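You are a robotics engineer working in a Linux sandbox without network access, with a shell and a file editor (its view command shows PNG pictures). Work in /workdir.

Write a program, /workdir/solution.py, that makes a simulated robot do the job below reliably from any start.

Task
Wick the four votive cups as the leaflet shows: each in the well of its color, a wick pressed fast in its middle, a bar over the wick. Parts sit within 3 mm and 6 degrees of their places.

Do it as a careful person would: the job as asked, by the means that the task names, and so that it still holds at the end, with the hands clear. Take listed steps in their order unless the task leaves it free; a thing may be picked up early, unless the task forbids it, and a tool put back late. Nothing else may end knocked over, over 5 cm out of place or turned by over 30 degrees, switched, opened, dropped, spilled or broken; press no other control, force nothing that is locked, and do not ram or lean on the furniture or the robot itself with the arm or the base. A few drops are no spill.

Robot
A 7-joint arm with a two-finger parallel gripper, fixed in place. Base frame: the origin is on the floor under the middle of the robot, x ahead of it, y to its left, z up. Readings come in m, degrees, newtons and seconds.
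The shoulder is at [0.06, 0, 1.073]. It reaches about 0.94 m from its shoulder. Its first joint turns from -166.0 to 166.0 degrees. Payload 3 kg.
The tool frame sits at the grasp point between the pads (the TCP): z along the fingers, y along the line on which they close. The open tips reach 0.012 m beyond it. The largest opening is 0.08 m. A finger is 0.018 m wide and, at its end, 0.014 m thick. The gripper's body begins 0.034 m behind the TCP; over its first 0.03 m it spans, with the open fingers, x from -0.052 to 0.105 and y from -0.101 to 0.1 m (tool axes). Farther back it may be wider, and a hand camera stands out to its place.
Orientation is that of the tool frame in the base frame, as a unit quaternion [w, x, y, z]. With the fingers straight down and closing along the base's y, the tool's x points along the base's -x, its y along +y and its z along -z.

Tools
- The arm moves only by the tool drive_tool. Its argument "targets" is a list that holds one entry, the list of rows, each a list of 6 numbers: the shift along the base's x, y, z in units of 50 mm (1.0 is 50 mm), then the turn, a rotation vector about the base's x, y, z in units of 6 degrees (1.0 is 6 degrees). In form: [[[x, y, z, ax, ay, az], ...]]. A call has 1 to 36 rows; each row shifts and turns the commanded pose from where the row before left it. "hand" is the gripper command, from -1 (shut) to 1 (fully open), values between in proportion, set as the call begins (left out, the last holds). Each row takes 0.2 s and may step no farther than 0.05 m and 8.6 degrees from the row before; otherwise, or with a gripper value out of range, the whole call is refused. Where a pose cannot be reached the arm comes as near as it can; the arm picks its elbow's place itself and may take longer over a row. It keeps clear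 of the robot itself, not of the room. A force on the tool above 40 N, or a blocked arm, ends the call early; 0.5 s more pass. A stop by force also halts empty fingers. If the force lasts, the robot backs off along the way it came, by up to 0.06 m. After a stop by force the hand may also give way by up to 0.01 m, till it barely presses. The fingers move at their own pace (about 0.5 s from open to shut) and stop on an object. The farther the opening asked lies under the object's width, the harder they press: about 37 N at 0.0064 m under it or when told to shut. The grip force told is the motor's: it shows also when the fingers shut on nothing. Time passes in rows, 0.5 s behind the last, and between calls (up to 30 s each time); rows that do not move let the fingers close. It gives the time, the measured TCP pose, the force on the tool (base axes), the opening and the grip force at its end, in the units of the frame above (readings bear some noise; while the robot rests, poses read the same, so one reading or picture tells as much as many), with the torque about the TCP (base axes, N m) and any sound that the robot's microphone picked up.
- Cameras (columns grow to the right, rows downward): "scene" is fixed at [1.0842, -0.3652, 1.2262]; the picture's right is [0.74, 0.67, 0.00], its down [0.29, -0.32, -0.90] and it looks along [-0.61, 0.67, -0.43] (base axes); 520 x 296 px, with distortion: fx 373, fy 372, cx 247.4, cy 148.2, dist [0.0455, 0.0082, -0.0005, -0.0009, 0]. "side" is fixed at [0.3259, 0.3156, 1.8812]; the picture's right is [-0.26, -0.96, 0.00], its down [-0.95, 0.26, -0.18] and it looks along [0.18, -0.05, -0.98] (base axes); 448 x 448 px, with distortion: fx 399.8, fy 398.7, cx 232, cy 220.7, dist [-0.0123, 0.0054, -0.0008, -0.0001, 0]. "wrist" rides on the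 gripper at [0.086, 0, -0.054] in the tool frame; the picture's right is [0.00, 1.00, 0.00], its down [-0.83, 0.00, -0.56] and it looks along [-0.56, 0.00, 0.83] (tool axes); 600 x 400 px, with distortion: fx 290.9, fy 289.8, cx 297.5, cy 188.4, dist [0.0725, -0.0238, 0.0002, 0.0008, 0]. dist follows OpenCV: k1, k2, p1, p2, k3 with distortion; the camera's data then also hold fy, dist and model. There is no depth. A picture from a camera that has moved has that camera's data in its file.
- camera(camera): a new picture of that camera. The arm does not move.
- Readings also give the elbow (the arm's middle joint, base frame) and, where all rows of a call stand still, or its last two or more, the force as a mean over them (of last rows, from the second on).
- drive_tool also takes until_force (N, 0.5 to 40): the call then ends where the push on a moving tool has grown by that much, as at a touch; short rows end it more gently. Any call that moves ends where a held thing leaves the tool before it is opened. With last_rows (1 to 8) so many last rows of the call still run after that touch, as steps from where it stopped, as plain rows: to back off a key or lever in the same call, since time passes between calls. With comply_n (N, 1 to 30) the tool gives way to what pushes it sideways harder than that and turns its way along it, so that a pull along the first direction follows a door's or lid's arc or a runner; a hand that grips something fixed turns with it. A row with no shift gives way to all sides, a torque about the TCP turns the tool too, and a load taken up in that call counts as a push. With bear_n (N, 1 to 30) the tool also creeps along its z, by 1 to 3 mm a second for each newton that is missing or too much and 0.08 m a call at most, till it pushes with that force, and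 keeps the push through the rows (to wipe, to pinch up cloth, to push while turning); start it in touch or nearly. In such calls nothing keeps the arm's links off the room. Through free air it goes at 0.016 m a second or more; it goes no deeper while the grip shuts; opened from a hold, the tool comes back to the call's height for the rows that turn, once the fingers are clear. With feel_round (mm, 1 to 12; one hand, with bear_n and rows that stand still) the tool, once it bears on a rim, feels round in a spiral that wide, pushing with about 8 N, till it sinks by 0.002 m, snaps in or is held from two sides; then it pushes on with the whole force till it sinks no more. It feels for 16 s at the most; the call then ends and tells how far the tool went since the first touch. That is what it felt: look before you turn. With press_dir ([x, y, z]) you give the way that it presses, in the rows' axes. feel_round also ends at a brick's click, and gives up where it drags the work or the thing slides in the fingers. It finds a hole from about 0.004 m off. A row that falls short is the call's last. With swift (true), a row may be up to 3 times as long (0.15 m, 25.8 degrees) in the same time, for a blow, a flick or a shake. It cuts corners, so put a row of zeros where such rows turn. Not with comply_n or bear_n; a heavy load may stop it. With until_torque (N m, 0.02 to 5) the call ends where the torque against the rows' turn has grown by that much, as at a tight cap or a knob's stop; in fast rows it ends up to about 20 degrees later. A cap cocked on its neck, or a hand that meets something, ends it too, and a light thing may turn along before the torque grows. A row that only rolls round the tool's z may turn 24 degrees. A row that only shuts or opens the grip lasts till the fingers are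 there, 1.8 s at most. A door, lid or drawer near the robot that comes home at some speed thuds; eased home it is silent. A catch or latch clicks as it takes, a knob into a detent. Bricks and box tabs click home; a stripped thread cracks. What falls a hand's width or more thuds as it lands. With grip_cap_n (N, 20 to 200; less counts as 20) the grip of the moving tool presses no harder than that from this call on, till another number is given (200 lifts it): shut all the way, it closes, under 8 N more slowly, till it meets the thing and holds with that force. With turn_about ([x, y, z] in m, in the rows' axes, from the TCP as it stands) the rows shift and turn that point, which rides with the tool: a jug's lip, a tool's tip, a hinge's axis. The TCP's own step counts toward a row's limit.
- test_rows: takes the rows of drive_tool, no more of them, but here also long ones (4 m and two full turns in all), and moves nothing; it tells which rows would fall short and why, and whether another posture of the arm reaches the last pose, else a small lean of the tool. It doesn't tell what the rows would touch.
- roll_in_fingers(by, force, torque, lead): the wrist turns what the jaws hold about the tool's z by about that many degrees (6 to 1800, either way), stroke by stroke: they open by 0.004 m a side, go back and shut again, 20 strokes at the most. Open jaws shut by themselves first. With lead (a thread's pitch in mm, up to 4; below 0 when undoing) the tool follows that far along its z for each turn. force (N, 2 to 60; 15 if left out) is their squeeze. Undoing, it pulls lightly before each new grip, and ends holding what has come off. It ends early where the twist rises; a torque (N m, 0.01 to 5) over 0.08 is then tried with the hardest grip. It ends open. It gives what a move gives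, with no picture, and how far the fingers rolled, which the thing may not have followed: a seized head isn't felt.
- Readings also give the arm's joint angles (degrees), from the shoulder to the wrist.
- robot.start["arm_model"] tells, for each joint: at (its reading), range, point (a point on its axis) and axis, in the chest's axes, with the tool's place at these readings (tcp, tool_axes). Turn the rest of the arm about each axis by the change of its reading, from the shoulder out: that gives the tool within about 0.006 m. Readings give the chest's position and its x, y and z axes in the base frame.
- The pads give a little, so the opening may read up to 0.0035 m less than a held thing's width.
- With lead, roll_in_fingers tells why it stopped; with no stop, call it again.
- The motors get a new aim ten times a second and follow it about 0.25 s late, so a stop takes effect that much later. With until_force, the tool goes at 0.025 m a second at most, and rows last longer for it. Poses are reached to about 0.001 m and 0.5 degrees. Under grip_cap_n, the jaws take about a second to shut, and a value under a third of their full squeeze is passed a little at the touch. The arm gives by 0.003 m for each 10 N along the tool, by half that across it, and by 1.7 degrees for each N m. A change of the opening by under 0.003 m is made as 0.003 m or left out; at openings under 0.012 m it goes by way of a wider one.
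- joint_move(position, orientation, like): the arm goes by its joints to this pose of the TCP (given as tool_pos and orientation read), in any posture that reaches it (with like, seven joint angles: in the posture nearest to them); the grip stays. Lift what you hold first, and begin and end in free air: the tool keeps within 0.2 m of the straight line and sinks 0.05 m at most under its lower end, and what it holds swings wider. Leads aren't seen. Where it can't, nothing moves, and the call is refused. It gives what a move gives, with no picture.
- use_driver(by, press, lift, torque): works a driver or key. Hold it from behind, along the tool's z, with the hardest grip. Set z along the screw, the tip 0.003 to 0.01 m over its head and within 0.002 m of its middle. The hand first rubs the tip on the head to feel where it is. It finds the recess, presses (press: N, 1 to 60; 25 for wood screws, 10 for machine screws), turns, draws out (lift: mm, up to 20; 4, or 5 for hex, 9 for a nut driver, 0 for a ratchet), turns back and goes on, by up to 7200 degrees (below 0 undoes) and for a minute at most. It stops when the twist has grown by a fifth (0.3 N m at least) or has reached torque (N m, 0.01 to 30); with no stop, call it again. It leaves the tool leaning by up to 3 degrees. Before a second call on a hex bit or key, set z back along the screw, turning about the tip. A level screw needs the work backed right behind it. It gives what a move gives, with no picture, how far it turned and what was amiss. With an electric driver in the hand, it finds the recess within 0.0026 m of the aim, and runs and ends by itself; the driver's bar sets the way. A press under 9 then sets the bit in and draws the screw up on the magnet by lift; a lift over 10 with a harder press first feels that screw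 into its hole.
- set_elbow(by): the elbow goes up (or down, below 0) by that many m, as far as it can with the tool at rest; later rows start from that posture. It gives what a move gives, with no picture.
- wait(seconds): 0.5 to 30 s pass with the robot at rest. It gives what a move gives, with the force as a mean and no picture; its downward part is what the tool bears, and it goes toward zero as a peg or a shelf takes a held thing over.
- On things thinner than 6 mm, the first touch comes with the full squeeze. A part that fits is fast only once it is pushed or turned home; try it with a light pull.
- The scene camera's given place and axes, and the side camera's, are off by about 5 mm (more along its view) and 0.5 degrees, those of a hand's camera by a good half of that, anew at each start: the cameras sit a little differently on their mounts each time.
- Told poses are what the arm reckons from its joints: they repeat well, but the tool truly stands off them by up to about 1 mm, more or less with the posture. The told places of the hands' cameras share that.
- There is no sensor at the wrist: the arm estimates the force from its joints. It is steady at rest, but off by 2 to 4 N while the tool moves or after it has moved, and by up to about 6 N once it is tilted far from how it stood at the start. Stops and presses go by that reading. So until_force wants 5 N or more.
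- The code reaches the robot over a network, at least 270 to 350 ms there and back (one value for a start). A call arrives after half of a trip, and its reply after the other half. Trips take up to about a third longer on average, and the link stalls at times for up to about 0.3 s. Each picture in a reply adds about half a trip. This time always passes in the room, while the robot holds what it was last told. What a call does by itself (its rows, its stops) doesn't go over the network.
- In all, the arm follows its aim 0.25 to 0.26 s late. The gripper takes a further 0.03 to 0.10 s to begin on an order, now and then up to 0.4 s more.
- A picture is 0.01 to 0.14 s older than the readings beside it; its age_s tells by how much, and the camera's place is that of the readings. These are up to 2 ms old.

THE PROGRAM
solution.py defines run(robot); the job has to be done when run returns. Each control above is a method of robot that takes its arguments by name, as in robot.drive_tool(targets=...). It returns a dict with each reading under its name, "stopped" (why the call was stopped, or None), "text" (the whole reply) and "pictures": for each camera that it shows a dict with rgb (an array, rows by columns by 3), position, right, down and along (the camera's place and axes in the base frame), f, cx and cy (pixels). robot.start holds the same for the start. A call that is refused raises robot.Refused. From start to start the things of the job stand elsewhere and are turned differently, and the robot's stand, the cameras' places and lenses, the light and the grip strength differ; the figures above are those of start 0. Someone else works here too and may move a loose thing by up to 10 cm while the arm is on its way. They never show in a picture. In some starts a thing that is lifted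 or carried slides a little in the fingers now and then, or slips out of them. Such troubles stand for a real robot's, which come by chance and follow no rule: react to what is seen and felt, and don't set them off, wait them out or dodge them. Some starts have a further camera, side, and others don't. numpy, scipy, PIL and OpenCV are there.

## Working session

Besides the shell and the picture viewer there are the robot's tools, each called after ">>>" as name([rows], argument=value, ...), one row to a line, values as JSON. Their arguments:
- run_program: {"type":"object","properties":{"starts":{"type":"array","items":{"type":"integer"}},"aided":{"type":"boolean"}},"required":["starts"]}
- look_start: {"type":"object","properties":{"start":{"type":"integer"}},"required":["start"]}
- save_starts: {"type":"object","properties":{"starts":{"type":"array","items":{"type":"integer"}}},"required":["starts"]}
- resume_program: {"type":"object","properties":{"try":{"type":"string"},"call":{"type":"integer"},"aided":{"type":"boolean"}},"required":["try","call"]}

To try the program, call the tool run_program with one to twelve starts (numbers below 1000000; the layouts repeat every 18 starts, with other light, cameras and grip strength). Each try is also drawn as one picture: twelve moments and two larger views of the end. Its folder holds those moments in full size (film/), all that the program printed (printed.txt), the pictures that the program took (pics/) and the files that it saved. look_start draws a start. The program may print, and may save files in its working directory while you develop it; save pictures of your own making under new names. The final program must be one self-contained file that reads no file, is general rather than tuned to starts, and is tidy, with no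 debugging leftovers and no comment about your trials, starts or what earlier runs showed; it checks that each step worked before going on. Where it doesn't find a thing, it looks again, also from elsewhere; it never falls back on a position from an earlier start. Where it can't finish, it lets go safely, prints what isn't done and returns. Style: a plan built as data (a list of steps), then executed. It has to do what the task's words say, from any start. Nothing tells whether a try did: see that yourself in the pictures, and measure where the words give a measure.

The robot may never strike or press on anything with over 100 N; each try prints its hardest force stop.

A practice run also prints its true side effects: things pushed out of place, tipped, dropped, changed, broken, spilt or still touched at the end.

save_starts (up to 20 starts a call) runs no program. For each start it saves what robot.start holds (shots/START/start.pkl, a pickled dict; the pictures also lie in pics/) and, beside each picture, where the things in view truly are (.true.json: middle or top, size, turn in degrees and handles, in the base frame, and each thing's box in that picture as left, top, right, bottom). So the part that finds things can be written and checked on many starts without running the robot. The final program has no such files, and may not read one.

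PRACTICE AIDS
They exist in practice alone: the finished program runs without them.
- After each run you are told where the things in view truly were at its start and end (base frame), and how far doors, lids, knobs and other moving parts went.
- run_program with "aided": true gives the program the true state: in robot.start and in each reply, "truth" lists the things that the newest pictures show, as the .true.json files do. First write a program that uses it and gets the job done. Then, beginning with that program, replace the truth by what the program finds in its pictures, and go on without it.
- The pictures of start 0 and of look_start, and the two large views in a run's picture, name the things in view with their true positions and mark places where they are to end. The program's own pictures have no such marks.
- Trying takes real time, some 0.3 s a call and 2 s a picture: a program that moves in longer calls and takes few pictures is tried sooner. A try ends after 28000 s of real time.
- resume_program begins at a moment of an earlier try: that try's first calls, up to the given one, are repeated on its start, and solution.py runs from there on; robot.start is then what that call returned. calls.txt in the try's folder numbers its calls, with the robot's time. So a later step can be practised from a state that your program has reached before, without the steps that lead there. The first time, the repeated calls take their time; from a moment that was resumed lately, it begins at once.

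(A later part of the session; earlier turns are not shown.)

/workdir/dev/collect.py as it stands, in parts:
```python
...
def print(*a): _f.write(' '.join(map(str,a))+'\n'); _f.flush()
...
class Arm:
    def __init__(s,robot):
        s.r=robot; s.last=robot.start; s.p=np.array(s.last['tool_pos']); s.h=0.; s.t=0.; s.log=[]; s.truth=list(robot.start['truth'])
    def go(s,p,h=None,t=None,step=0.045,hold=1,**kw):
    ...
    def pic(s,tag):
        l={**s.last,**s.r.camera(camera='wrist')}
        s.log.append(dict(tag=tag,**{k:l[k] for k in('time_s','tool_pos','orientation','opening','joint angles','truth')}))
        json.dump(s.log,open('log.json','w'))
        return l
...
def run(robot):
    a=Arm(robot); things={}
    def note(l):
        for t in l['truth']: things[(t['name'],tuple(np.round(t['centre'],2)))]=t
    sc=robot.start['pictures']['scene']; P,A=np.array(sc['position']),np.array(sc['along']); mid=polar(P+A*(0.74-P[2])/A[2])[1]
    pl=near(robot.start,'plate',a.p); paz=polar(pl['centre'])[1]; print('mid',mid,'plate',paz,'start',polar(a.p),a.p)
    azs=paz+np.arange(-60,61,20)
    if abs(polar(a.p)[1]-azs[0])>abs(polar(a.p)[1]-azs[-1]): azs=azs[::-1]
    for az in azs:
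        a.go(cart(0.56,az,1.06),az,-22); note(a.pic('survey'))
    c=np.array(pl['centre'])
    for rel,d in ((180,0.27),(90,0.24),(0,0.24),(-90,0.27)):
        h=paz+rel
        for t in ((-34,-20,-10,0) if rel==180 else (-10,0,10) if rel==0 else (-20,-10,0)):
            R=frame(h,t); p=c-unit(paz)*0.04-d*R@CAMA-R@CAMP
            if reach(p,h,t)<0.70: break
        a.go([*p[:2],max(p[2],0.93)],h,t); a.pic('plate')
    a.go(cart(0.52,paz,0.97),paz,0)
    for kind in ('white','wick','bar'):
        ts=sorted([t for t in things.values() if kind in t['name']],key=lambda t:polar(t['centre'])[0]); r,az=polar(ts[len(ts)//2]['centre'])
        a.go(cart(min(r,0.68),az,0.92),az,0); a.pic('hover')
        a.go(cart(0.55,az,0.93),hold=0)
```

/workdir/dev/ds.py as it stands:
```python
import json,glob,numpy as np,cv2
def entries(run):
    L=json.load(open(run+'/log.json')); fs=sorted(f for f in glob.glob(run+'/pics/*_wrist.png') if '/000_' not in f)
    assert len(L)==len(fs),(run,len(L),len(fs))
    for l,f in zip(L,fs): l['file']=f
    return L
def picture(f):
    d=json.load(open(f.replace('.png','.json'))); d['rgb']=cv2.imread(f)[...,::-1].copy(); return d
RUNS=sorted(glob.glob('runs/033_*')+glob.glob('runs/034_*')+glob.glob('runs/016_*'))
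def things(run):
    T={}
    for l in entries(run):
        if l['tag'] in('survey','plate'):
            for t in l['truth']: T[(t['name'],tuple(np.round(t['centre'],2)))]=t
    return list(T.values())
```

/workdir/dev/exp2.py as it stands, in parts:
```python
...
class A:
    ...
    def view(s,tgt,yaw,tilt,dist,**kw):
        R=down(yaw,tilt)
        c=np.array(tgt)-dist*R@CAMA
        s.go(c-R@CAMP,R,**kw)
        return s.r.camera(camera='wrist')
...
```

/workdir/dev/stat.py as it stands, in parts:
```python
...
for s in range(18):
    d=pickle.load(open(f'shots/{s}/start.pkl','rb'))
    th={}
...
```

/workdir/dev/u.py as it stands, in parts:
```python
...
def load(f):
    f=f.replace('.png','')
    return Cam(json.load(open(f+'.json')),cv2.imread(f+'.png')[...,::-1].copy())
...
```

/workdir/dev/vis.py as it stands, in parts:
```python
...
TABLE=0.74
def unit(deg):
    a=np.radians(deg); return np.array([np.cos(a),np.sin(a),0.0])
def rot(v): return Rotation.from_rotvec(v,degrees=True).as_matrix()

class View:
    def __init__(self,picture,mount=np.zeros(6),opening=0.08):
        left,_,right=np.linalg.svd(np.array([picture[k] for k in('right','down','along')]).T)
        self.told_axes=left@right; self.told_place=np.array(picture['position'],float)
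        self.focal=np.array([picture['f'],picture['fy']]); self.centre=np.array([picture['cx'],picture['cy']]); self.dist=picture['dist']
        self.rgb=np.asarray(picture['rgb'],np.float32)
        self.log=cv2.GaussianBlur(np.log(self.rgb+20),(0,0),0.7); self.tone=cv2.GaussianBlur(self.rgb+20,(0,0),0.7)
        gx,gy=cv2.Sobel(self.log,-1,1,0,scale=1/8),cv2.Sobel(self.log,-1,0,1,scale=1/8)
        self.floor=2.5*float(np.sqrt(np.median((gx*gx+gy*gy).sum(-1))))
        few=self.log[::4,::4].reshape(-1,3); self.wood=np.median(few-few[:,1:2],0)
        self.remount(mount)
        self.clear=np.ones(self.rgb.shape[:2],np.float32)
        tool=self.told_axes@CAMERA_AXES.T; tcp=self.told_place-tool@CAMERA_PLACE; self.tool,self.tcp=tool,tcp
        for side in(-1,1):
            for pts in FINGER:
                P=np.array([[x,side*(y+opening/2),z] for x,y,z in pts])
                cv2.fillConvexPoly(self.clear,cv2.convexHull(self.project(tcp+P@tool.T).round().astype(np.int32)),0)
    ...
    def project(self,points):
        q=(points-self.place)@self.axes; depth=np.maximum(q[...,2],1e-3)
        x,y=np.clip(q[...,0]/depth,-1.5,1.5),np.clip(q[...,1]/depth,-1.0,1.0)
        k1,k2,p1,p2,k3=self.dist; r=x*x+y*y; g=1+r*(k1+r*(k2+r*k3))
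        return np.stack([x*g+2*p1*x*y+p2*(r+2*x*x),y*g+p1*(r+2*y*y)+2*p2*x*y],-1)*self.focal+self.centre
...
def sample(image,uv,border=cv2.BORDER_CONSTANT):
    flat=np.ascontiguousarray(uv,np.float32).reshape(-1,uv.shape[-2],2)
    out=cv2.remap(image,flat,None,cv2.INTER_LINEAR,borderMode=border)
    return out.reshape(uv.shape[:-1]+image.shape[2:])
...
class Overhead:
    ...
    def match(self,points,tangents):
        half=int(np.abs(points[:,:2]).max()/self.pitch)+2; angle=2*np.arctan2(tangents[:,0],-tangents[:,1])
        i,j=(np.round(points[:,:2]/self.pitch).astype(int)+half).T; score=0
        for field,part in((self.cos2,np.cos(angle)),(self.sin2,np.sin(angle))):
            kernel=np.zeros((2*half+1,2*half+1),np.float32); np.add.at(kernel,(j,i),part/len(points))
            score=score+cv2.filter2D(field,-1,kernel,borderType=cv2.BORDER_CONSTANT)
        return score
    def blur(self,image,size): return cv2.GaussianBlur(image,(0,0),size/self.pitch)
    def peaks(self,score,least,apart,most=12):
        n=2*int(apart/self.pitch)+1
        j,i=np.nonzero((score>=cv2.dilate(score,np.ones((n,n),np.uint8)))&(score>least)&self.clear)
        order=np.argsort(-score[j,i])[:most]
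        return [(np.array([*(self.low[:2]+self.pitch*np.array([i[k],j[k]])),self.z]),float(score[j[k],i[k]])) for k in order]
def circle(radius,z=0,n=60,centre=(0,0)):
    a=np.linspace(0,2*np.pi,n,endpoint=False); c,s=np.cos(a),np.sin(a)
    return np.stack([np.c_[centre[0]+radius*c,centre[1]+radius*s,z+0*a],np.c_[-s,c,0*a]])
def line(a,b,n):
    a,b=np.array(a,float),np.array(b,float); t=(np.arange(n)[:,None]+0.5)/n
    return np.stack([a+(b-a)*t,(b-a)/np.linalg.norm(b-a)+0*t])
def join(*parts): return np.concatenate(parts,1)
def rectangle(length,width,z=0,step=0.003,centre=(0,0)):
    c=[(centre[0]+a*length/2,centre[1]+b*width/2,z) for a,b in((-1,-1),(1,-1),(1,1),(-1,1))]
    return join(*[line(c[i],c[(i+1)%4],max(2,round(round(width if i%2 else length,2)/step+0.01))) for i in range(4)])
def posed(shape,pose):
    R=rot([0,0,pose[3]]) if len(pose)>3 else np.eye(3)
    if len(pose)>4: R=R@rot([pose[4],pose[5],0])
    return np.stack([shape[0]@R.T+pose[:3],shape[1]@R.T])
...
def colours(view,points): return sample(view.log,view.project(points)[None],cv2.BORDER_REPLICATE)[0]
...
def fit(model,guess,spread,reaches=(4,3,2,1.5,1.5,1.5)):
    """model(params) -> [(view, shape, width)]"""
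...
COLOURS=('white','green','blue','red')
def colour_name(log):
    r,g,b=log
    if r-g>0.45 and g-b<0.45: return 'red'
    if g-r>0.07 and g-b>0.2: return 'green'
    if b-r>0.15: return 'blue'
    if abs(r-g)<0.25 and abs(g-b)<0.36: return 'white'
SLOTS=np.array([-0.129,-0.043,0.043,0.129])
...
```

View /workdir/dev/a.png

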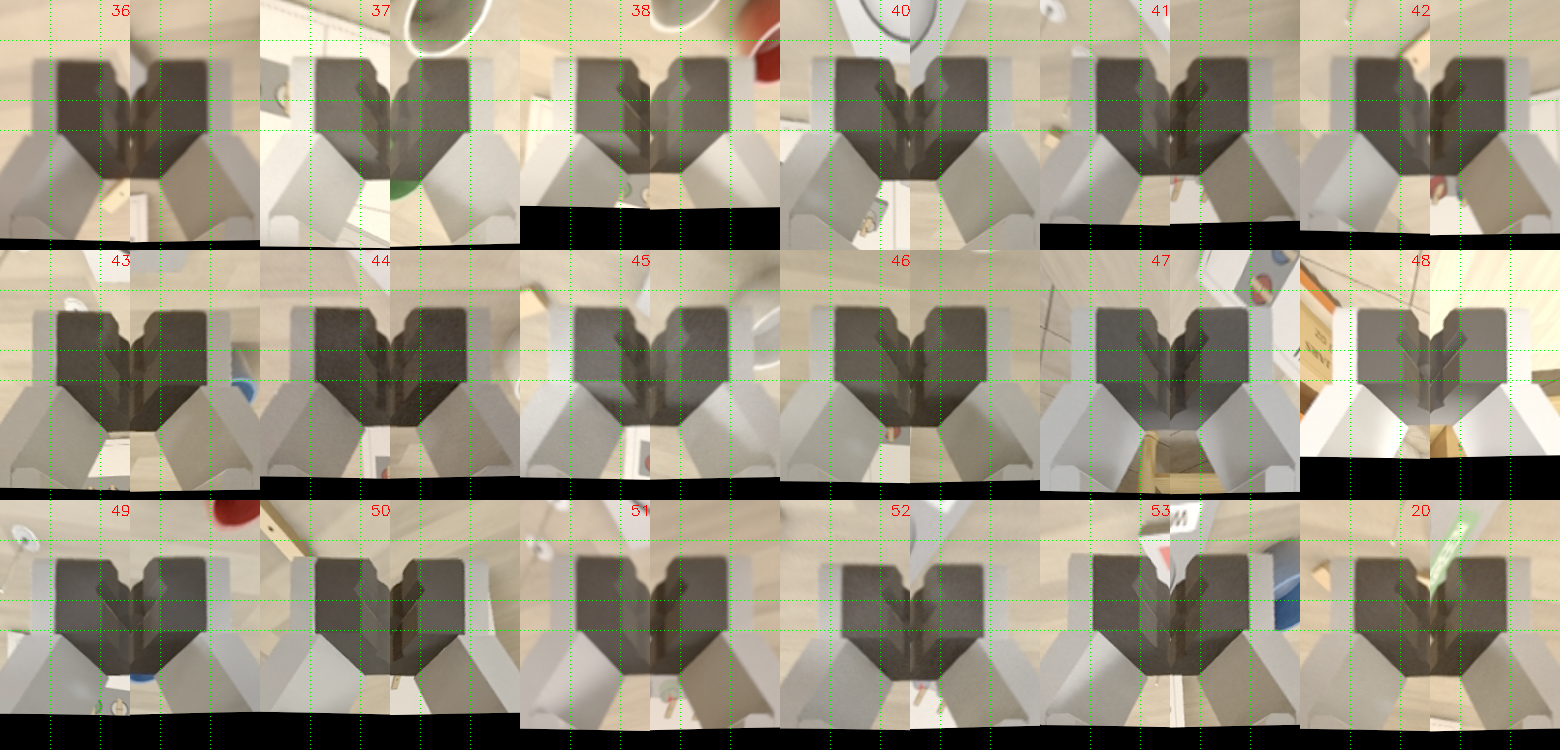

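```bash
cd /workdir; python3 - <<'E'
import sys,pickle; sys.path.insert(0,'dev')
from ds import *; from vis import *
np.set_printoptions(precision=2,suppress=True,linewidth=200)
import collections
D=collections.defaultdict(list)
for r in RUNS[:6]:
    for l in entries(r):
        j=json.load(open(l['file'].replace('.png','.json'))); A=np.array([j[k] for k in('right','down','along')]).T
        q=l['orientation']; R=Rotation.from_quat(q[1:]+q[:1]).as_matrix()
        D[l['tag'].split()[0]].append(np.r_[(np.array(j['position'])-l['tool_pos'])@(A@CAMERA_AXES.T)*1000,Rotation.from_matrix(R.T@A@CAMERA_AXES.T).as_rotvec(degrees=True)])
for k,v in D.items(): print(k,len(v),np.mean(v,0),np.std(v,0))
for s in range(4):
    st=pickle.load(open(f'shots/{s}/start.pkl','rb')); j=st['pictures']['wrist']; print(st['tool_pos'],st['orientation'],j['position'],j['right'],j['down'],j['along'])
print(st.keys()); print(st['arm_model'])
E
```

```text
survey 40 [ 86.18  -0.05 -53.57  -0.04   0.06   0.05] [0.37 0.46 0.22 0.1  0.06 0.1 ]
plate 24 [ 86.1   -0.13 -53.66   0.     0.06   0.01] [0.4  0.35 0.26 0.1  0.08 0.09]
hover 36 [ 86.29   0.07 -53.64   0.     0.06  -0.  ] [0.47 0.6  0.23 0.09 0.07 0.13]
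near 23 [ 86.1    0.02 -53.72  -0.03   0.04   0.02] [0.29 0.53 0.22 0.09 0.07 0.08]
lifted 23 [ 86.07   0.   -53.6   -0.02   0.02   0.  ] [0.34 0.49 0.23 0.09 0.06 0.05]
over 22 [ 86.55  -0.04 -53.58  -0.03   0.09   0.01] [0.24 0.49 0.26 0.09 0.05 0.04]
low 22 [ 86.54  -0.04 -53.67  -0.03   0.09   0.  ] [0.22 0.46 0.27 0.08 0.05 0.05]
seated 22 [ 86.54  -0.01 -53.55  -0.04   0.09   0.01] [0.37 0.54 0.24 0.08 0.05 0.05]
placed 22 [ 86.56   0.09 -53.48  -0.04   0.09  -0.  ] [0.24 0.55 0.21 0.08 0.04 0.05]
pull 8 [ 86.59   0.04 -53.53  -0.06   0.11   0.02] [0.16 0.53 0.1  0.09 0.05 0.04]
[0.4491, 0.0906, 1.0162] [0.0, 0.0, 1.0, 0.0] [0.36 0.09 1.07] [ 0.  1. -0.] [0.83 0.   0.56] [ 0.56 -0.   -0.83]
[0.3898, 0.2016, 1.0743] [0.0, 0.001, 1.0, 0.0] [0.3  0.2  1.13] [ 0.  1. -0.] [ 0.83 -0.    0.56] [ 0.56 -0.   -0.83]
[0.0636, 0.5253, 1.0256] [0.0, 0.0, 1.0, 0.0] [-0.02  0.53  1.08] [ 0.  1. -0.] [ 0.83 -0.    0.56] [ 0.56 -0.   -0.83]
[0.3887, 0.4022, 0.9815] [0.0, 0.0, 1.0, -0.001] [0.3  0.4  1.04] [ 0.  1. -0.] [0.83 0.   0.56] [ 0.56 -0.   -0.83]
dict_keys(['stopped', 'text', 'time_s', 'tool_pos', 'orientation', 'force', 'moment', 'opening', 'grasp_force', 'joint angles', 'elbow', 'chest position', 'chest axes', 'pictures', 'arm_model'])
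{'at': [50.39, 1.78, 0.39, 130.56, -0.14, 47.72, 50.88], 'range': [[-164.0, 164.0], [-99.0, 99.0], [-164.0, 164.0], [6.0, 174.0], [-164.0, 164.0], [-33.0, 179.0], [-209.0, 119.0]], 'point': [[0.06, 0.0, 0.0], [0.06, 0.0, 0.0], [0.0662, 0.0076, 0.3158], [0.1184, 0.0714, 0.3133], [0.333, 0.3344, 0.1156], [0.333, 0.3344, 0.1156], [0.3886, 0.4025, 0.0085]], 'axis': [[0.0, 0.0, 1.0], [-0.7704, 0.6376, 0.0], [0.0198, 0.0239, 0.9995], [-0.7747, 0.6323, 0.0002], [0.4673, 0.5727, -0.6735], [-0.7757, 0.6311, -0.0016], [0.0005, -0.0019, -1.0]], 'slides': [False, False, False, False, False, False, False], 'tcp': [0.3886, 0.4023, -0.0915], 'tool_axes': [[-1.0, 0.0001, -0.0005], [0.0001, 1.0, -0.0019], [0.0005, -0.0019, -1.0]]}
```

```bash
cd /workdir; python3 - <<'E'
import sys,pickle; sys.path.insert(0,'dev')
from ds import *; from vis import *
np.set_printoptions(precision=2,suppress=True,linewidth=200)
for r in RUNS[1:2]+RUNS[2:4]:
    j=json.load(open(r+'/pics/000_wrist.json')); print(r,j['position'])
    for l in entries(r)[:24]:
        j=json.load(open(l['file'].replace('.png','.json'))); A=np.array([j[k] for k in('right','down','along')]).T
        q=l['orientation']; R=Rotation.from_quat(q[1:]+q[:1]).as_matrix()
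        print(l['tag'],(np.array(j['position'])-l['tool_pos'])@(A@CAMERA_AXES.T)*1000,Rotation.from_matrix(R.T@A@CAMERA_AXES.T).as_rotvec(degrees=True),j['age_s'])
for s in range(8):
    st=pickle.load(open(f'shots/{s}/start.pkl','rb')); j=st['pictures']['wrist']; print((np.array(j['position'])-st['tool_pos'])*1000,np.array(j['along'])*100,np.array(j['right'])*100,st['orientation'])
E
```

```text
runs/016_start21 [0.3683, 0.2743, 1.0479]
survey [ 86.6    0.93 -53.49] [-0.08  0.14  0.04] 0.037
survey [ 86.27   0.4  -53.57] [-0.1   0.13  0.03] 0.023
survey [ 86.08   0.15 -53.66] [-0.09  0.07  0.04] 0.043
survey [ 85.75   0.31 -53.72] [-0.21 -0.01  0.05] 0.045
survey [ 85.71   0.5  -53.84] [-0.16  0.01 -0.02] 0.048
survey [ 85.84   0.38 -53.95] [-0.18 -0.04  0.08] 0.051
plate [ 86.6   -0.25 -53.66] [-0.1   0.22 -0.09] 0.046
plate [ 85.92   0.45 -53.41] [-0.14  0.12  0.12] 0.05
plate [ 85.79  -0.33 -53.82] [ 0.02 -0.04  0.07] 0.021
plate [ 86.13  -0.39 -54.32] [ 0.18  0.05 -0.02] 0.025
hover white [ 85.53   0.65 -53.85] [-0.13  0.07  0.17] 0.027
near white [ 85.84   0.61 -54.03] [-0.21  0.    0.02] 0.039
lifted white [ 85.73   0.21 -53.79] [-0.14 -0.06  0.03] 0.034
over white [ 86.49   0.58 -53.05] [-0.11  0.1   0.08] 0.05
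low white [ 86.39   0.53 -53.48] [-0.11  0.08  0.09] 0.052
seated white [ 86.34   0.75 -53.51] [-0.12  0.06  0.09] 0.042
placed white [ 86.01   0.91 -53.7 ] [-0.13  0.07  0.08] 0.04
hover green [ 85.88  -0.07 -53.39] [-0.15  0.08  0.05] 0.043
near green [ 86.12   0.58 -53.8 ] [ 0.01  0.04 -0.04] 0.022
lifted green [ 85.74   0.39 -53.69] [-0.14  0.07 -0.04] 0.05
over green [ 86.31   0.5  -53.1 ] [-0.09  0.1   0.05] 0.048
low green [ 86.26   0.37 -54.54] [-0.11  0.07 -0.04] 0.027
seated green [ 86.2    0.68 -53.59] [-0.12  0.1  -0.04] 0.051
placed green [ 86.36   0.42 -53.2 ] [-0.1   0.1  -0.05] 0.048
runs/033_start36 [0.2349, 0.4578, 1.1253]
survey [ 86.45  -0.09 -53.32] [-0.13  0.12  0.13] 0.035
survey [ 86.44  -0.03 -53.56] [ 0.16  0.04 -0.  ] 0.021
survey [ 86.58   0.33 -53.45] [-0.12  0.04  0.51] 0.041
survey [ 86.7   -0.46 -53.36] [0.07 0.08 0.02] 0.035
survey [ 86.43  -0.48 -53.53] [ 0.07 -0.02  0.06] 0.051
survey [ 86.2   -0.02 -53.68] [-0.   -0.1   0.06] 0.021
survey [ 86.13  -0.47 -53.62] [ 0.15 -0.05  0.02] 0.038
plate [ 85.28  -0.18 -53.85] [-0.16  0.15  0.02] 0.048
plate [ 86.18   0.3  -53.25] [-0.07  0.14  0.02] 0.041
plate [ 86.82  -0.17 -53.57] [0.08 0.07 0.01] 0.05
plate [ 85.92  -0.6  -53.76] [-0.03 -0.03 -0.06] 0.034
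hover [ 87.23   0.04 -53.13] [0.12 0.18 0.08] 0.028
hover [ 86.88  -0.28 -53.59] [ 0.06  0.14 -0.08] 0.049
hover [ 86.95  -0.55 -53.87] [ 0.01 -0.08  0.  ] 0.05
runs/033_start37 [0.4474, -0.0202, 1.1258]
survey [ 85.96   0.58 -53.33] [0.06 0.04 0.01] 0.047
survey [ 85.91   0.69 -53.77] [-0.05  0.1   0.1 ] 0.034
survey [ 85.69   0.52 -53.63] [-0.05  0.05  0.16] 0.051
survey [ 85.66   0.61 -53.62] [-0.17  0.1   0.01] 0.032
survey [ 85.77   0.47 -53.72] [-0.    0.17 -0.01] 0.037
survey [ 85.85  -0.89 -53.41] [-0.14  0.12 -0.  ] 0.037
survey [ 85.77  -0.17 -53.86] [ 0.02  0.05 -0.16] 0.036
plate [ 86.57  -0.63 -53.63] [ 0.07 -0.08  0.08] 0.05
plate [ 85.9   -0.45 -53.64] [-0.08  0.   -0.06] 0.026
plate [ 85.87   0.19 -53.48] [-0.05  0.14 -0.19] 0.039
plate [ 86.09   0.33 -53.58] [ 0.19  0.12 -0.09] 0.022
hover [ 85.51   0.22 -53.39] [-0.06  0.03 -0.01] 0.052
hover [ 86.04   1.19 -53.82] [ 0.1   0.08 -0.14] 0.031
hover [ 86.13   0.56 -53.58] [0.03 0.11 0.08] 0.04
[-86.5  -0.1  53.6] [ 56.12  -0.08 -82.77] [  0.04 100.    -0.07] [0.0, 0.0, 1.0, 0.0]
[-85.9  -0.2  54. ] [ 56.17  -0.04 -82.73] [  0.06 100.    -0.01] [0.0, 0.001, 1.0, 0.0]
[-86.6   0.4  53.7] [ 56.24  -0.11 -82.69] [  0.18 100.    -0.01] [0.0, 0.0, 1.0, 0.0]
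[-86.1   0.7  53.9] [ 56.34  -0.21 -82.62] [  0.08 100.    -0.2 ] [0.0, 0.0, 1.0, -0.001]
[-86.5  -0.3  53.5] [ 56.32  -0.31 -82.64] [  0.29 100.    -0.18] [0.001, 0.0, 1.0, 0.0]
[-87.    0.1  53.3] [ 56.2   -0.15 -82.71] [  0.25 100.    -0.01] [0.0, 0.001, 1.0, -0.001]
[-86.3  -0.3  53.6] [ 56.15  -0.13 -82.74] [  0.13 100.    -0.08] [0.0, 0.0, 1.0, 0.0]
[-86.   -0.4  53.9] [ 56.26   0.09 -82.67] [ -0.16 100.     0.  ] [0.0, 0.0, 1.0, 0.0]
```

```bash
cd /workdir; cat >> dev/vis.py <<'E'
def arc(radius,z,middle,half,n):
    a=np.radians(middle+np.linspace(-half,half,n)); c,s=np.cos(a),np.sin(a)
    return np.stack([np.c_[radius*c,radius*s,z+0*a],np.c_[-s,c,0*a]])
def bearing(v): return float(np.degrees(np.arctan2(v[1],v[0])))
def cup_shape(view,pose,ro=0.0278,ri=0.025,rb=0.028,zb=-0.052,rs=0.028,body=True):
    shape=join(circle(ro,0,72),circle(ri,0,72))
    if body:
        d=view.place-pose[:3]; mid=bearing(d); half=np.degrees(np.arccos(min(0.028/np.hypot(d[0],d[1]),0.99)))
        shape=join(shape,arc(rb,zb,mid,0.85*half,24),*[line(rs*unit(mid+k*half)+[0,0,-0.048],rs*unit(mid+k*half)+[0,0,-0.012],12) for k in(-1,1)])
    return posed(shape,[*pose[:3],0,*pose[3:5]] if len(pose)>3 else pose)
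def find_cups(view,z=0.792):
    o=Overhead(view,z); score=(o.match(*circle(0.028,n=120))+o.match(*circle(0.0247,n=120)))/2
    return [(p,s,colour_name(np.median(colours(view,circle(0.022,n=40)[0]+p),0))) for p,s in o.peaks(score,0.5,0.02)]
E
cat > dev/t6.py <<'E'
import sys,time,pickle; sys.path.insert(0,'dev')
from ds import *; from vis import *
np.set_printoptions(precision=2,suppress=True,linewidth=200)
M=pickle.load(open('dev/mounts.pkl','rb')); G=[]
for r in RUNS:
    for l in entries(r):
        if not(l['tag']=='hover' or l['tag'].split()[0] in('hover','near') and l['tag'].split()[1] in COLOURS): continue
        v=View(picture(l['file']),M[r][:6],l['opening'])
        for p,s,c in find_cups(v):
            if s<0.75 or np.linalg.norm(p[:2]-v.tcp[:2])>0.15: continue
            t=min(l['truth'],key=lambda t:np.linalg.norm(t['centre'][:2]-p[:2]))
            if 'cup' not in t['name'] or t['foot_top_z'][0]>0.745: continue
            x,q=fit(lambda a:[(v,cup_shape(v,a[:3],*a[3:]),None)],[*p,0.0278,0.025,0.028,-0.052,0.028],[.003,.003,0,.001,.001,0,.002,.001],(3,2,1.5,1.5,1.5))
            y,q2=fit(lambda a:[(v,cup_shape(v,a),None)],[*p,0,0],[.003,.003,.003,2,2],(3,2,1.5,1.5,1.5))
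            print(r[-2:],l['tag'],c,t['name'][:5],round(s,2),(x[:2]-t['centre'][:2])*1000,x[3:]*1000,round(q,2),'|',(y[:3]-x[:3])*1000,y[3:]); G.append(x[3:])
print(np.mean(G,0)*1000,np.std(G,0)*1000)
E
time python3 dev/t6.py
```

```text
20 hover white white white 0.94 [0.58 0.14] [ 27.95  25.11  28.   -51.57  28.13] 0.87 | [-0.12 -0.43  0.87] [-0.1  -0.14]
20 hover white red red v 0.89 [0.36 0.51] [ 27.68  25.    28.   -51.55  27.41] 0.76 | [-0.41  1.26 -1.28] [0.49 0.39]
20 near white white white 0.88 [0.33 0.24] [ 27.94  25.05  28.   -52.48  28.03] 0.85 | [-0.09 -0.25  0.35] [ 0.01 -0.27]
20 hover green blue blue  0.92 [0.12 0.45] [ 27.76  24.99  28.   -49.91  27.54] 0.94 | [-0.59  1.31 -1.42] [0.85 0.39]
20 hover green green green 0.85 [ 0.78 -0.42] [ 27.68  25.01  28.   -51.74  28.05] 0.8 | [ 0.01  0.11 -0.19] [-0.03 -0.14]
20 near green green green 0.9 [ 0.76 -0.23] [ 27.81  25.1   28.   -52.25  28.14] 0.81 | [-0.03 -0.27  0.23] [-0.11 -0.06]
20 hover blue blue blue  0.92 [0.48 0.65] [ 27.69  25.11  28.   -52.42  28.09] 0.78 | [-0.01 -0.2   0.41] [-0.24 -0.13]
20 hover blue red red v 0.77 [0.7  0.88] [ 27.92  24.78  28.   -52.58  27.28] 0.67 | [ 0.03  0.07 -0.11] [-0.76  0.03]
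20 near blue blue blue  0.93 [0.22 0.55] [ 27.69  25.14  28.   -51.58  28.14] 0.81 | [-0.06 -0.55  0.53] [-0.38 -0.12]
20 hover red red red v 0.91 [0.88 0.7 ] [ 27.66  25.12  28.   -51.85  28.12] 0.83 | [ 0.06 -0.09  0.11] [ 0.11 -0.09]
20 near red red red v 0.94 [0.29 0.49] [ 27.88  25.01  28.   -50.78  28.16] 0.78 | [-0.03 -0.38  0.47] [-0.4   0.02]
21 hover white white white 0.97 [-1.28  1.13] [ 27.92  25.18  28.   -51.48  28.02] 0.88 | [ 0.01 -0.26  0.42] [0.61 0.07]
21 near white white white 0.89 [-1.22  0.84] [ 27.95  25.21  28.   -53.09  28.07] 0.86 | [ 0.   -0.44  0.48] [0.26 0.09]
21 hover green red red v 0.91 [-0.7   1.01] [ 27.37  25.16  28.   -53.34  28.09] 0.75 | [ 0.72  0.3  -0.9 ] [-0.12  0.05]
21 hover green green green 0.88 [-0.49  1.14] [ 27.87  25.12  28.   -51.35  28.07] 0.88 | [-0.08 -0.37  0.68] [0.04 0.2 ]
21 near green green green 0.93 [-0.66  0.86] [ 28.07  25.05  28.   -53.65  28.05] 0.81 | [-0.16 -0.36  0.55] [0.21 0.01]
21 hover blue blue blue  0.95 [-1.24  1.24] [ 27.77  25.18  28.   -51.81  28.02] 0.88 | [ 0.   -0.2   0.22] [0.44 0.1 ]
21 near blue blue blue  0.94 [-0.97  0.79] [ 27.94  25.03  28.   -52.49  27.94] 0.84 | [ 0.02 -0.1   0.13] [0.38 0.12]
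21 hover red red red v 0.92 [-0.41  1.41] [ 28.04  25.12  28.   -50.72  28.08] 0.82 | [-0.14 -0.31  0.52] [ 0.89 -0.13]
21 near red red red v 0.93 [-0.02  1.36] [ 27.74  25.45  28.   -53.74  28.11] 0.78 | [ 0.1   0.03 -0.35] [1.09 0.15]
36 hover white white 0.9 [-0.97 -0.78] [ 28.12  24.82  28.   -51.71  27.96] 0.84 | [-0.06  0.16  0.01] [ 0.74 -0.53]
37 hover white white 0.94 [-0.97  0.27] [ 28.07  24.84  28.   -51.45  27.98] 0.85 | [-0.05  0.03 -0.24] [ 1.14 -0.57]
37 hover green green 0.85 [-0.36  0.14] [ 28.06  24.72  28.   -52.38  27.75] 0.62 | [-0.06 -0.1   0.1 ] [-0.75  0.11]
38 hover white white 0.95 [-0.84 -1.11] [ 28.    24.89  28.   -51.75  27.99] 0.86 | [-0.03 -0.03  0.12] [ 0.11 -0.08]
38 hover red red v 0.91 [-0.77 -0.64] [ 27.8   24.81  28.   -50.52  27.38] 0.73 | [-0.37  1.03 -1.21] [-0.08  0.42]
40 hover white white 0.97 [ 0.47 -1.55] [ 27.91  25.05  28.   -51.32  28.07] 0.88 | [ 0.06 -0.16  0.35] [0.27 0.11]
41 hover white white 0.96 [ 0.8  -1.27] [ 27.93  24.95  28.   -51.75  27.93] 0.86 | [ 0.02 -0.05  0.1 ] [0.2  0.05]
41 hover blue blue  0.88 [ 0.34 -0.74] [ 27.63  25.04  28.   -52.71  27.8 ] 0.74 | [0.13 0.06 0.21] [-0.09 -0.36]
42 hover white white 0.97 [-0.59 -0.5 ] [ 27.98  24.96  28.   -51.29  27.91] 0.87 | [ 0.02 -0.08  0.05] [0.56 0.2 ]
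42 hover green green 0.86 [-0.02  0.1 ] [ 27.92  24.63  28.   -51.92  28.06] 0.69 | [ 0.26  0.74 -0.99] [-0.16  0.06]
43 hover white white 0.91 [-0.57 -0.91] [ 27.76  24.96  28.   -51.16  27.99] 0.88 | [ 0.09  0.15 -0.46] [ 0.18 -0.31]
44 hover white white 0.93 [ 1.17 -0.56] [ 28.15  24.81  28.   -52.03  27.91] 0.9 | [ 0.1  -0.08  0.14] [0.5  0.64]
44 hover red red v 0.91 [ 1.16 -0.43] [ 27.63  24.95  28.   -50.33  26.99] 0.77 | [ 0.16 -0.19  0.28] [-0.34 -0.63]
45 hover blue blue  0.91 [-1.39 -1.09] [ 27.89  24.81  28.   -52.38  27.29] 0.72 | [-0.82  1.32 -1.54] [0.23 0.66]
45 hover white white 0.86 [-0.65 -1.43] [ 28.07  24.68  28.   -51.67  27.99] 0.87 | [-0.03  0.15  0.02] [0.54 0.07]
46 hover white white 0.97 [-0.43 -0.15] [ 27.89  25.    28.   -51.56  27.95] 0.87 | [-0.03  0.01 -0.01] [ 0.33 -0.24]
47 hover white white 0.95 [ 0.24 -0.31] [ 27.86  25.09  28.   -49.22  28.05] 0.95 | [-0.01 -0.07  0.02] [ 0.56 -0.21]
48 hover white white 0.88 [ 1.91 -0.48] [ 28.2   24.41  28.   -51.44  27.85] 0.92 | [-0.32 -0.12  0.23] [ 0.86 -0.54]
49 hover white white 0.97 [ 0.55 -0.72] [ 27.76  24.95  28.   -51.8   27.88] 0.86 | [ 0.05  0.29 -0.68] [ 0.51 -0.22]
49 hover red red v 0.83 [ 0.32 -1.34] [ 27.71  24.71  28.   -52.03  27.9 ] 0.73 | [ 0.83  0.89 -1.11] [-0.21  0.01]
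50 hover white white 0.96 [0.16 0.92] [ 27.83  25.02  28.   -51.    28.  ] 0.88 | [-0.02  0.03 -0.12] [ 0.41 -0.14]
50 hover red red v 0.93 [0.28 1.12] [ 27.53  25.27  28.   -49.49  27.93] 0.87 | [ 0.05  0.34 -0.21] [-0.26  0.38]
50 hover green green 0.82 [ 0.36 -0.23] [ 27.88  24.86  28.   -52.75  27.3 ] 0.68 | [-0.08 -0.31  0.18] [-0.5   0.06]
51 hover white white 0.95 [-1.69  0.58] [ 27.97  24.97  28.   -51.18  28.04] 0.84 | [ 0.    0.09 -0.17] [ 1.13 -0.21]
52 hover white white 0.95 [1.11 1.13] [ 27.8   24.89  28.   -51.19  27.92] 0.89 | [-0.12  0.15 -0.44] [ 0.31 -0.09]
52 hover blue blue  0.88 [0.3 1. ] [ 27.85  24.94  28.   -52.44  27.61] 0.72 | [ 0.05  0.12 -0.12] [-0.33 -0.29]
53 hover white white 0.91 [ 0.44 -1.79] [ 27.79  24.98  28.   -51.4   27.91] 0.84 | [-0.04  0.21 -0.59] [ 0.66 -0.07]
53 hover green green 0.84 [ 0.22 -1.74] [ 27.44  25.05  28.   -52.77  27.73] 0.87 | [ 2.06  0.96 -2.64] [ 0.48 -0.97]
[ 27.85  24.98  28.   -51.73  27.89] [0.17 0.18 0.   0.93 0.27]
real	0m11.649s
user	0m11.271s
sys	0m0.715s
```

```bash
cd /workdir; cat > dev/plan.py <<'E'
import numpy as np
from vis import *
SHOULDER=np.array([0.06,0,1.073]); UP=np.array([0,0,1.])
def frame(h,t): return rot([0,0,h])@rot([0,-t,0])@np.diag([-1.,1,-1])
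def polar(p): return float(np.hypot(p[0]-SHOULDER[0],p[1])),bearing(p[:3]-SHOULDER)
def wrap(a,mid,period=360): return mid+(a-mid+period/2)%period-period/2
def stretch(p,R):
    z=R[:,2]; d=SHOULDER-(p-0.21*z); al=d@z; return np.hypot(al,np.linalg.norm(d-al*z)-0.088)
def grid(xs,ys,zs): return np.stack(np.meshgrid(xs,ys,zs),-1).reshape(-1,3)
def solid(kind,pose):
    if kind=='cup': P=np.concatenate([circle(0.028,z,24)[0] for z in(0,-0.015,-0.03)])
    elif kind=='wick': P=np.r_[grid([0],[0],np.arange(0.075,0,-0.008)),circle(0.01,0.002,8)[0]]
    elif kind=='bar': P=rectangle(0.074,0.016,0,0.006)[0]
    elif kind=='plate': P=np.r_[rectangle(0.35,0.11,0,0.008)[0],grid(np.arange(-.16,.17,.02),np.arange(-.04,.05,.02),[0])]
    elif kind=='leaflet':
        P=grid(np.linspace(-.21,.21,29),np.linspace(0,0.135,21),[0]); P[:,2]=P[:,1]*0.265/0.135
    return posed(np.stack([P,P]),pose)[0]
def hand(opening):
    g=opening/2; B=[((-0.052,-0.101,-0.064),(0.105,0.101,-0.034)),((-0.06,-0.101,-0.13),(0.11,0.101,-0.064)),((-0.07,-0.07,-0.27),(0.07,0.07,-0.13))]
    for s in(-1,1):
        for x,y,z in((0.009,0.014,(-0.007,0.012)),(0.013,0.026,(-0.034,-0.007))):
            ys=sorted([s*g,s*(g+y)]); B.append(((-x,ys[0],z[0]),(x,ys[1],z[1])))
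    B=np.array(B); return B.mean(1),(B[:,1]-B[:,0])/2
def clearance(p,R,opening,P):
    mid,half=hand(opening); q=(P-p)@R
    gap=np.linalg.norm(np.maximum(np.abs(q[:,None]-mid)-half,0),axis=-1).min() if len(P) else 1
    low=p[2]+(mid[:3]@R[2]-half[:3]@np.abs(R[2])).min()-0.74
    return min(gap,low)
E
cat > dev/t7.py <<'E'
import sys; sys.path.insert(0,'dev')
from ds import *; from plan import *
np.set_printoptions(precision=3,suppress=True,linewidth=200)
def best(kind,pose,P):
    r,az=polar(pose); out=[]
    z={'cup':0.780,'wick':0.807,'bar':0.7595}[kind]; op={'cup':0.076,'wick':0.024,'bar':0.036}[kind]
    P=P[np.linalg.norm(P[:,:2]-pose[:2],axis=1)<0.35]
    if kind=='bar': C=[(wrap(pose[3]+f+m,az+45),t,m,o) for f in(0,180) for m in(0,-10,10,-20,20,-30,30) for t in(0,-10,10,-20,-30,-40,-50) for o in(0,-0.012,0.012,-0.024,0.024)]
    else: C=[(az+d,t,0,0) for d in range(-105,196,15) for t in(0,-10,10,-20,20,-30,30,-40,40)]
    for h,t,m,o in C:
        if not -105<=h-az<=195: continue
        R=frame(h,t); p=np.array([*pose[:2],z])+o*unit(pose[3] if kind=='bar' else 0)
        if stretch(p,R)>0.71: continue
        c=min(clearance(q,R,op,P) for q in(p,p+0.03*UP,p-0.03*R[:,2]))
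        if c<0.004: continue
        out.append((abs(t)+abs(m)*1.5+abs(o)*800+abs(h-az)/30+max(0,0.015-c)*3000,round(h-az),t,m,o,round(c*1000)))
    return min(out) if out else None
for r in RUNS[1:]:
    T=things(r); pl=[t for t in T if 'plate' in t['name']][0]; lf=[t for t in T if 'leaf' in t['name']][0]
    pp=np.array([*pl['centre'][:2],0.76,pl['yaw']]); lp=np.array([*(np.array(lf['centre'])-0.0965*unit(lf['yaw']+90))[:2],0.74,lf['yaw']])
    parts=[('cup',np.array([*t['centre'][:2],0.792])) for t in T if 'cup' in t['name']]+[('wick',np.array([*t['centre'][:2],0.74])) for t in T if 'wick' in t['name']]+[('bar',np.array([*t['centre'][:2],0.754,t['yaw']])) for t in T if 'bar' in t['name']]
    fixed=[solid('plate',pp),solid('leaflet',lp)]; wells=[pp[:3]+u*unit(pp[3])+0.012*unit(pp[3]+90) for u in SLOTS]
    print('layout',int(r.split('start')[1])%18,len(parts))
    for kind,z in(('cup',0.804),('wick',0.758),('bar',0.813)):
        for w in wells:
            c=[(best(kind,p,np.concatenate(fixed+[solid(*q) for j,q in enumerate(parts) if j!=i])),i) for i,(k,p) in enumerate(parts) if k==kind]
            ok=sorted(x for x in c if x[0])
            if not ok:
                if c: print('   NONE',kind,[np.round(polar(parts[i][1]),2) for _,i in c])
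                break
            b,i=ok[0]
            if b[0]>7: print('  ',kind,np.round(polar(parts[i][1]),2),'relh,t,mis,off,clear',b[1:])
            parts.pop(i); fixed.append(solid(kind,np.array([*w[:2],z,pp[3]+90])))
    c=[]
    for w in wells:
        p=np.array([*w[:2],0.8175]); az=polar(p)[1]
        c.append([(round(h-az),round(1000*clearance(p,frame(h,0),0.024,fixed[1])),round(float(stretch(p,frame(h,0))),2)) for h in sorted([wrap(pp[3]+s,az+45) for s in(90,-90)],key=lambda h:abs(h-az))])
    print('     place',min(c,key=lambda x:x[0][1]),max(c,key=lambda x:x[0][2])[0])
E
time python3 dev/t7.py
```

```text
layout 3 12
   bar [ 0.79 22.59] relh,t,mis,off,clear (59, 0, 0, -0.012, 53)
     place [(-33, 81, 0.67), (147, 34, 0.67)] (-33, 81, 0.67)
layout 0 12
   bar [0.64 9.65] relh,t,mis,off,clear (44, 0, 0, 0, 13)
   bar [ 0.62 14.46] relh,t,mis,off,clear (3, 0, 0, 0, 6)
   bar [ 0.87 23.16] relh,t,mis,off,clear (141, -40, 0, 0.012, 12)
     place [(-42, 72, 0.66), (138, 37, 0.66)] (-42, 72, 0.66)
layout 1 12
   cup [ 0.81 83.32] relh,t,mis,off,clear (-45, 10, 0, 0, 23)
   bar [ 0.62 50.69] relh,t,mis,off,clear (84, 10, 0, 0, 12)
     place [(74, 43, 0.54), (-106, 40, 0.54)] (74, 43, 0.54)
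layout 2 12
     place [(69, 50, 0.66), (-111, 47, 0.66)] (69, 50, 0.66)
layout 4 12
   bar [ 0.8  65.56] relh,t,mis,off,clear (159, -40, 20, -0.024, 8)
     place [(8, 100, 0.59), (188, 54, 0.59)] (-14, 112, 0.6)
layout 5 12
   NONE bar [array([ 0.87, 61.61])]
     place [(36, 112, 0.57), (216, 112, 0.57)] (36, 112, 0.57)
layout 6 12
   wick [ 0.8 64.9] relh,t,mis,off,clear (0, 10, 0, 0, 20)
   bar [ 0.65 84.86] relh,t,mis,off,clear (30, -30, 10, -0.012, 15)
     place [(-81, 15, 0.66), (99, 19, 0.66)] (-81, 15, 0.66)
layout 7 12
   cup [ 0.74 49.25] relh,t,mis,off,clear (180, 0, 0, 0, 14)
   cup [ 0.81 62.42] relh,t,mis,off,clear (0, 10, 0, 0, 30)
   bar [ 0.77 36.65] relh,t,mis,off,clear (186, -20, -20, 0, 13)
     place [(-10, 112, 0.56), (170, 112, 0.56)] (-10, 112, 0.56)
layout 8 12
   cup [  0.81 111.63] relh,t,mis,off,clear (0, 10, 0, 0, 55)
   wick [ 0.8  75.89] relh,t,mis,off,clear (0, 10, 0, 0, 18)
   wick [ 0.8  71.63] relh,t,mis,off,clear (0, 10, 0, 0, 19)
   wick [ 0.87 67.72] relh,t,mis,off,clear (0, 30, 0, 0, 21)
     place [(41, 93, 0.61), (221, 54, 0.61)] (41, 93, 0.61)
layout 9 12
   cup [ 0.8 73.4] relh,t,mis,off,clear (0, 10, 0, 0, 40)
   bar [ 0.5  29.11] relh,t,mis,off,clear (-11, 0, 0, -0.012, 20)
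     place [(54, 62, 0.62), (-126, 39, 0.62)] (54, 62, 0.62)
layout 10 12
   cup [ 0.47 34.85] relh,t,mis,off,clear (-60, -10, 0, 0, 18)
     place [(-86, 59, 0.57), (94, 53, 0.57)] (-86, 59, 0.57)
layout 11 12
   bar [ 0.5  59.86] relh,t,mis,off,clear (-22, 0, 0, 0, 12)
     place [(-12, 74, 0.51), (168, 28, 0.51)] (13, 112, 0.52)
layout 12 12
     place [(-83, 34, 0.66), (97, 29, 0.66)] (-83, 34, 0.66)
layout 13 12
   cup [ 0.83 67.18] relh,t,mis,off,clear (0, 20, 0, 0, 36)
   bar [ 0.58 39.14] relh,t,mis,off,clear (26, 0, 0, 0, 7)
     place [(84, 62, 0.65), (-96, 67, 0.65)] (84, 62, 0.65)
layout 14 12
   wick [ 0.8  34.72] relh,t,mis,off,clear (0, 10, 0, 0, 68)
   wick [ 0.89 51.84] relh,t,mis,off,clear (0, 40, 0, 0, 20)
   bar [ 0.63 49.66] relh,t,mis,off,clear (87, 0, 0, 0.012, 19)
     place [(-71, 72, 0.61), (109, 75, 0.61)] (-71, 72, 0.61)
layout 15 12
   wick [ 0.85 49.95] relh,t,mis,off,clear (-15, 20, 0, 0, 16)
   wick [ 0.86 46.64] relh,t,mis,off,clear (0, 30, 0, 0, 30)
   bar [ 0.78 70.78] relh,t,mis,off,clear (188, -20, 30, 0, 11)
     place [(0, 112, 0.53), (180, 112, 0.53)] (23, 112, 0.58)
layout 16 12
     place [(-32, 41, 0.62), (148, 3, 0.62)] (-32, 41, 0.62)
layout 17 12
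   wick [ 0.82 65.57] relh,t,mis,off,clear (0, 10, 0, 0, 22)
   wick [ 0.85 59.73] relh,t,mis,off,clear (15, 20, 0, 0, 15)
   wick [ 0.86 63.32] relh,t,mis,off,clear (165, -20, 0, 0, 36)
     place [(-5, 92, 0.65), (175, 45, 0.65)] (15, 112, 0.67)
real	0m54.471s
user	0m54.284s
sys	0m0.080s
```

```bash
cd /workdir; cat >> dev/vis.py <<'E'
LEAN=np.array([0,0.135,0.265])
LEAF_FOOT=line([-0.21,0,0],[0.21,0,0],42)
LEAF_SIDES=join(*[line([x,0,0],[x,0,0]+0.5*LEAN,15) for x in(-0.21,0.21)])
def paler(views,shape,inward):
    """Mean over the views of how clearly each point lies on an edge with paler stuff on its inward side."""
    total=seen=0
    for view in views:
        uv=[view.project(shape[0]+k*inward) for k in(-1,1)]
        clear=(sample(view.clear,uv[0])>0.99)&(sample(view.clear,uv[1])>0.99)
        out,ins=(sample(view.blue,u) for u in uv)
        total=total+clear*np.clip((ins-out)/0.08,-1,1)*(np.abs(out-view.wood[2]+view.wood[0])<0.25); seen=seen+clear
    return total/np.maximum(seen,1)
def find_leaflet(views,plate):
    best=[]
    along=np.arange(-0.55,0.55,0.01); back=np.arange(0.04,0.45,0.004)
    for yaw in bearing(plate[:3])-90+np.arange(-45,46,1.5):
        u,v=unit(yaw),unit(yaw+90)
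        P=np.array([*plate[:2],TABLE])+along[:,None]*u+back[:,None,None]*v
        s=paler(views,np.stack([P,0*P+u]),0.006*v)
        q=(P-plate[:3])@rot([0,0,plate[3]]); s*=(np.abs(q[...,0])>0.195)|(np.abs(q[...,1])>0.075)
        s=cv2.blur(s.astype(np.float32),(42,1),borderType=cv2.BORDER_CONSTANT)
        j,i=np.unravel_index(s.argmax(),s.shape); best.append((s[j,i],*P[j,i],yaw))
    score,*pose=max(best); pose=np.array(pose)
    return pose,score
E
sed -i 's/^        self.remount(mount)$/        self.blue=cv2.GaussianBlur(self.log[...,2]-self.log[...,0],(0,0),1.0)\n        self.remount(mount)/' dev/vis.py
cat > dev/t8.py <<'E'
import sys,time,pickle; sys.path.insert(0,'dev')
from ds import *; from vis import *
from multiprocessing import Pool
cv2.setNumThreads(1)
np.set_printoptions(precision=1,suppress=True,linewidth=200)
M=pickle.load(open('dev/mounts.pkl','rb'))
def one(r):
    V=[View(picture(l['file']),M[r][:6],l['opening']) for l in entries(r) if l['tag']=='survey']
    lf=[t for t in things(r) if 'leaf' in t['name']][0]; lp=np.array([*(np.array(lf['centre'])-0.0965*unit(lf['yaw']+90))[:2],0.74,lf['yaw']])
    pl=np.array([*M[r][6:8],0.76,M[r][8]]); t=time.time(); p,s=find_leaflet(V,pl); t=time.time()-t
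    print(r[-2:],round(s,2),(p[:3]-lp[:3])@rot([0,0,lp[3]])*1000,round(p[3]-lp[3],1),round(t,1),flush=True)
    v=max(V,key=lambda v:sample(v.clear,v.project(posed(join(LEAF_FOOT,LEAF_SIDES),lp)[0])[None]).sum()); im=v.rgb.astype(np.uint8)[...,::-1].copy()
    for q,c in((lp,(0,255,0)),(p,(0,0,255))):
        for u in v.project(posed(join(LEAF_FOOT,LEAF_SIDES),q)[0]): cv2.circle(im,tuple(int(x) for x in u),1,c,-1)
    return im[200:]
ims=Pool(2).map(one,RUNS[1:])
cv2.imwrite('dev/a.png',np.vstack([np.hstack(ims[i:i+3]) for i in range(0,18,3)]))
E
python3 dev/t8.py
```

```text
21 1.0 [3.7 9.  0. ] 0.5 0.4
38 1.0 [5.1 0.1 0. ] 0.2 0.5
36 1.0 [0.7 7.8 0. ] 0.0 0.5
40 1.0 [8.6 4.8 0. ] -0.5 0.5
37 1.0 [4.2 0.6 0. ] 0.5 0.5
41 1.0 [7.4 3.6 0. ] 0.8 0.4
42 0.99 [9.3 6.  0. ] 1.5 0.5
45 1.0 [7.8 3.5 0. ] 0.3 0.5
43 1.0 [6.4 2.5 0. ] 0.4 0.5
46 1.0 [7.6 0.8 0. ] 0.0 0.5
44 1.0 [5.8 3.  0. ] -0.1 0.5
47 1.0 [9.7 4.3 0. ] 0.4 0.5
48 1.0 [9.4 4.7 0. ] -0.1 0.5
51 1.0 [11.   3.8  0. ] 1.2 0.5
49 1.0 [7.9 2.  0. ] 0.8 0.5
52 0.96 [7.3 3.4 0. ] 0.3 0.5
50 1.0 [6.7 4.7 0. ] -0.2 0.5
53 1.0 [1.5 5.1 0. ] -0.8 0.5
```

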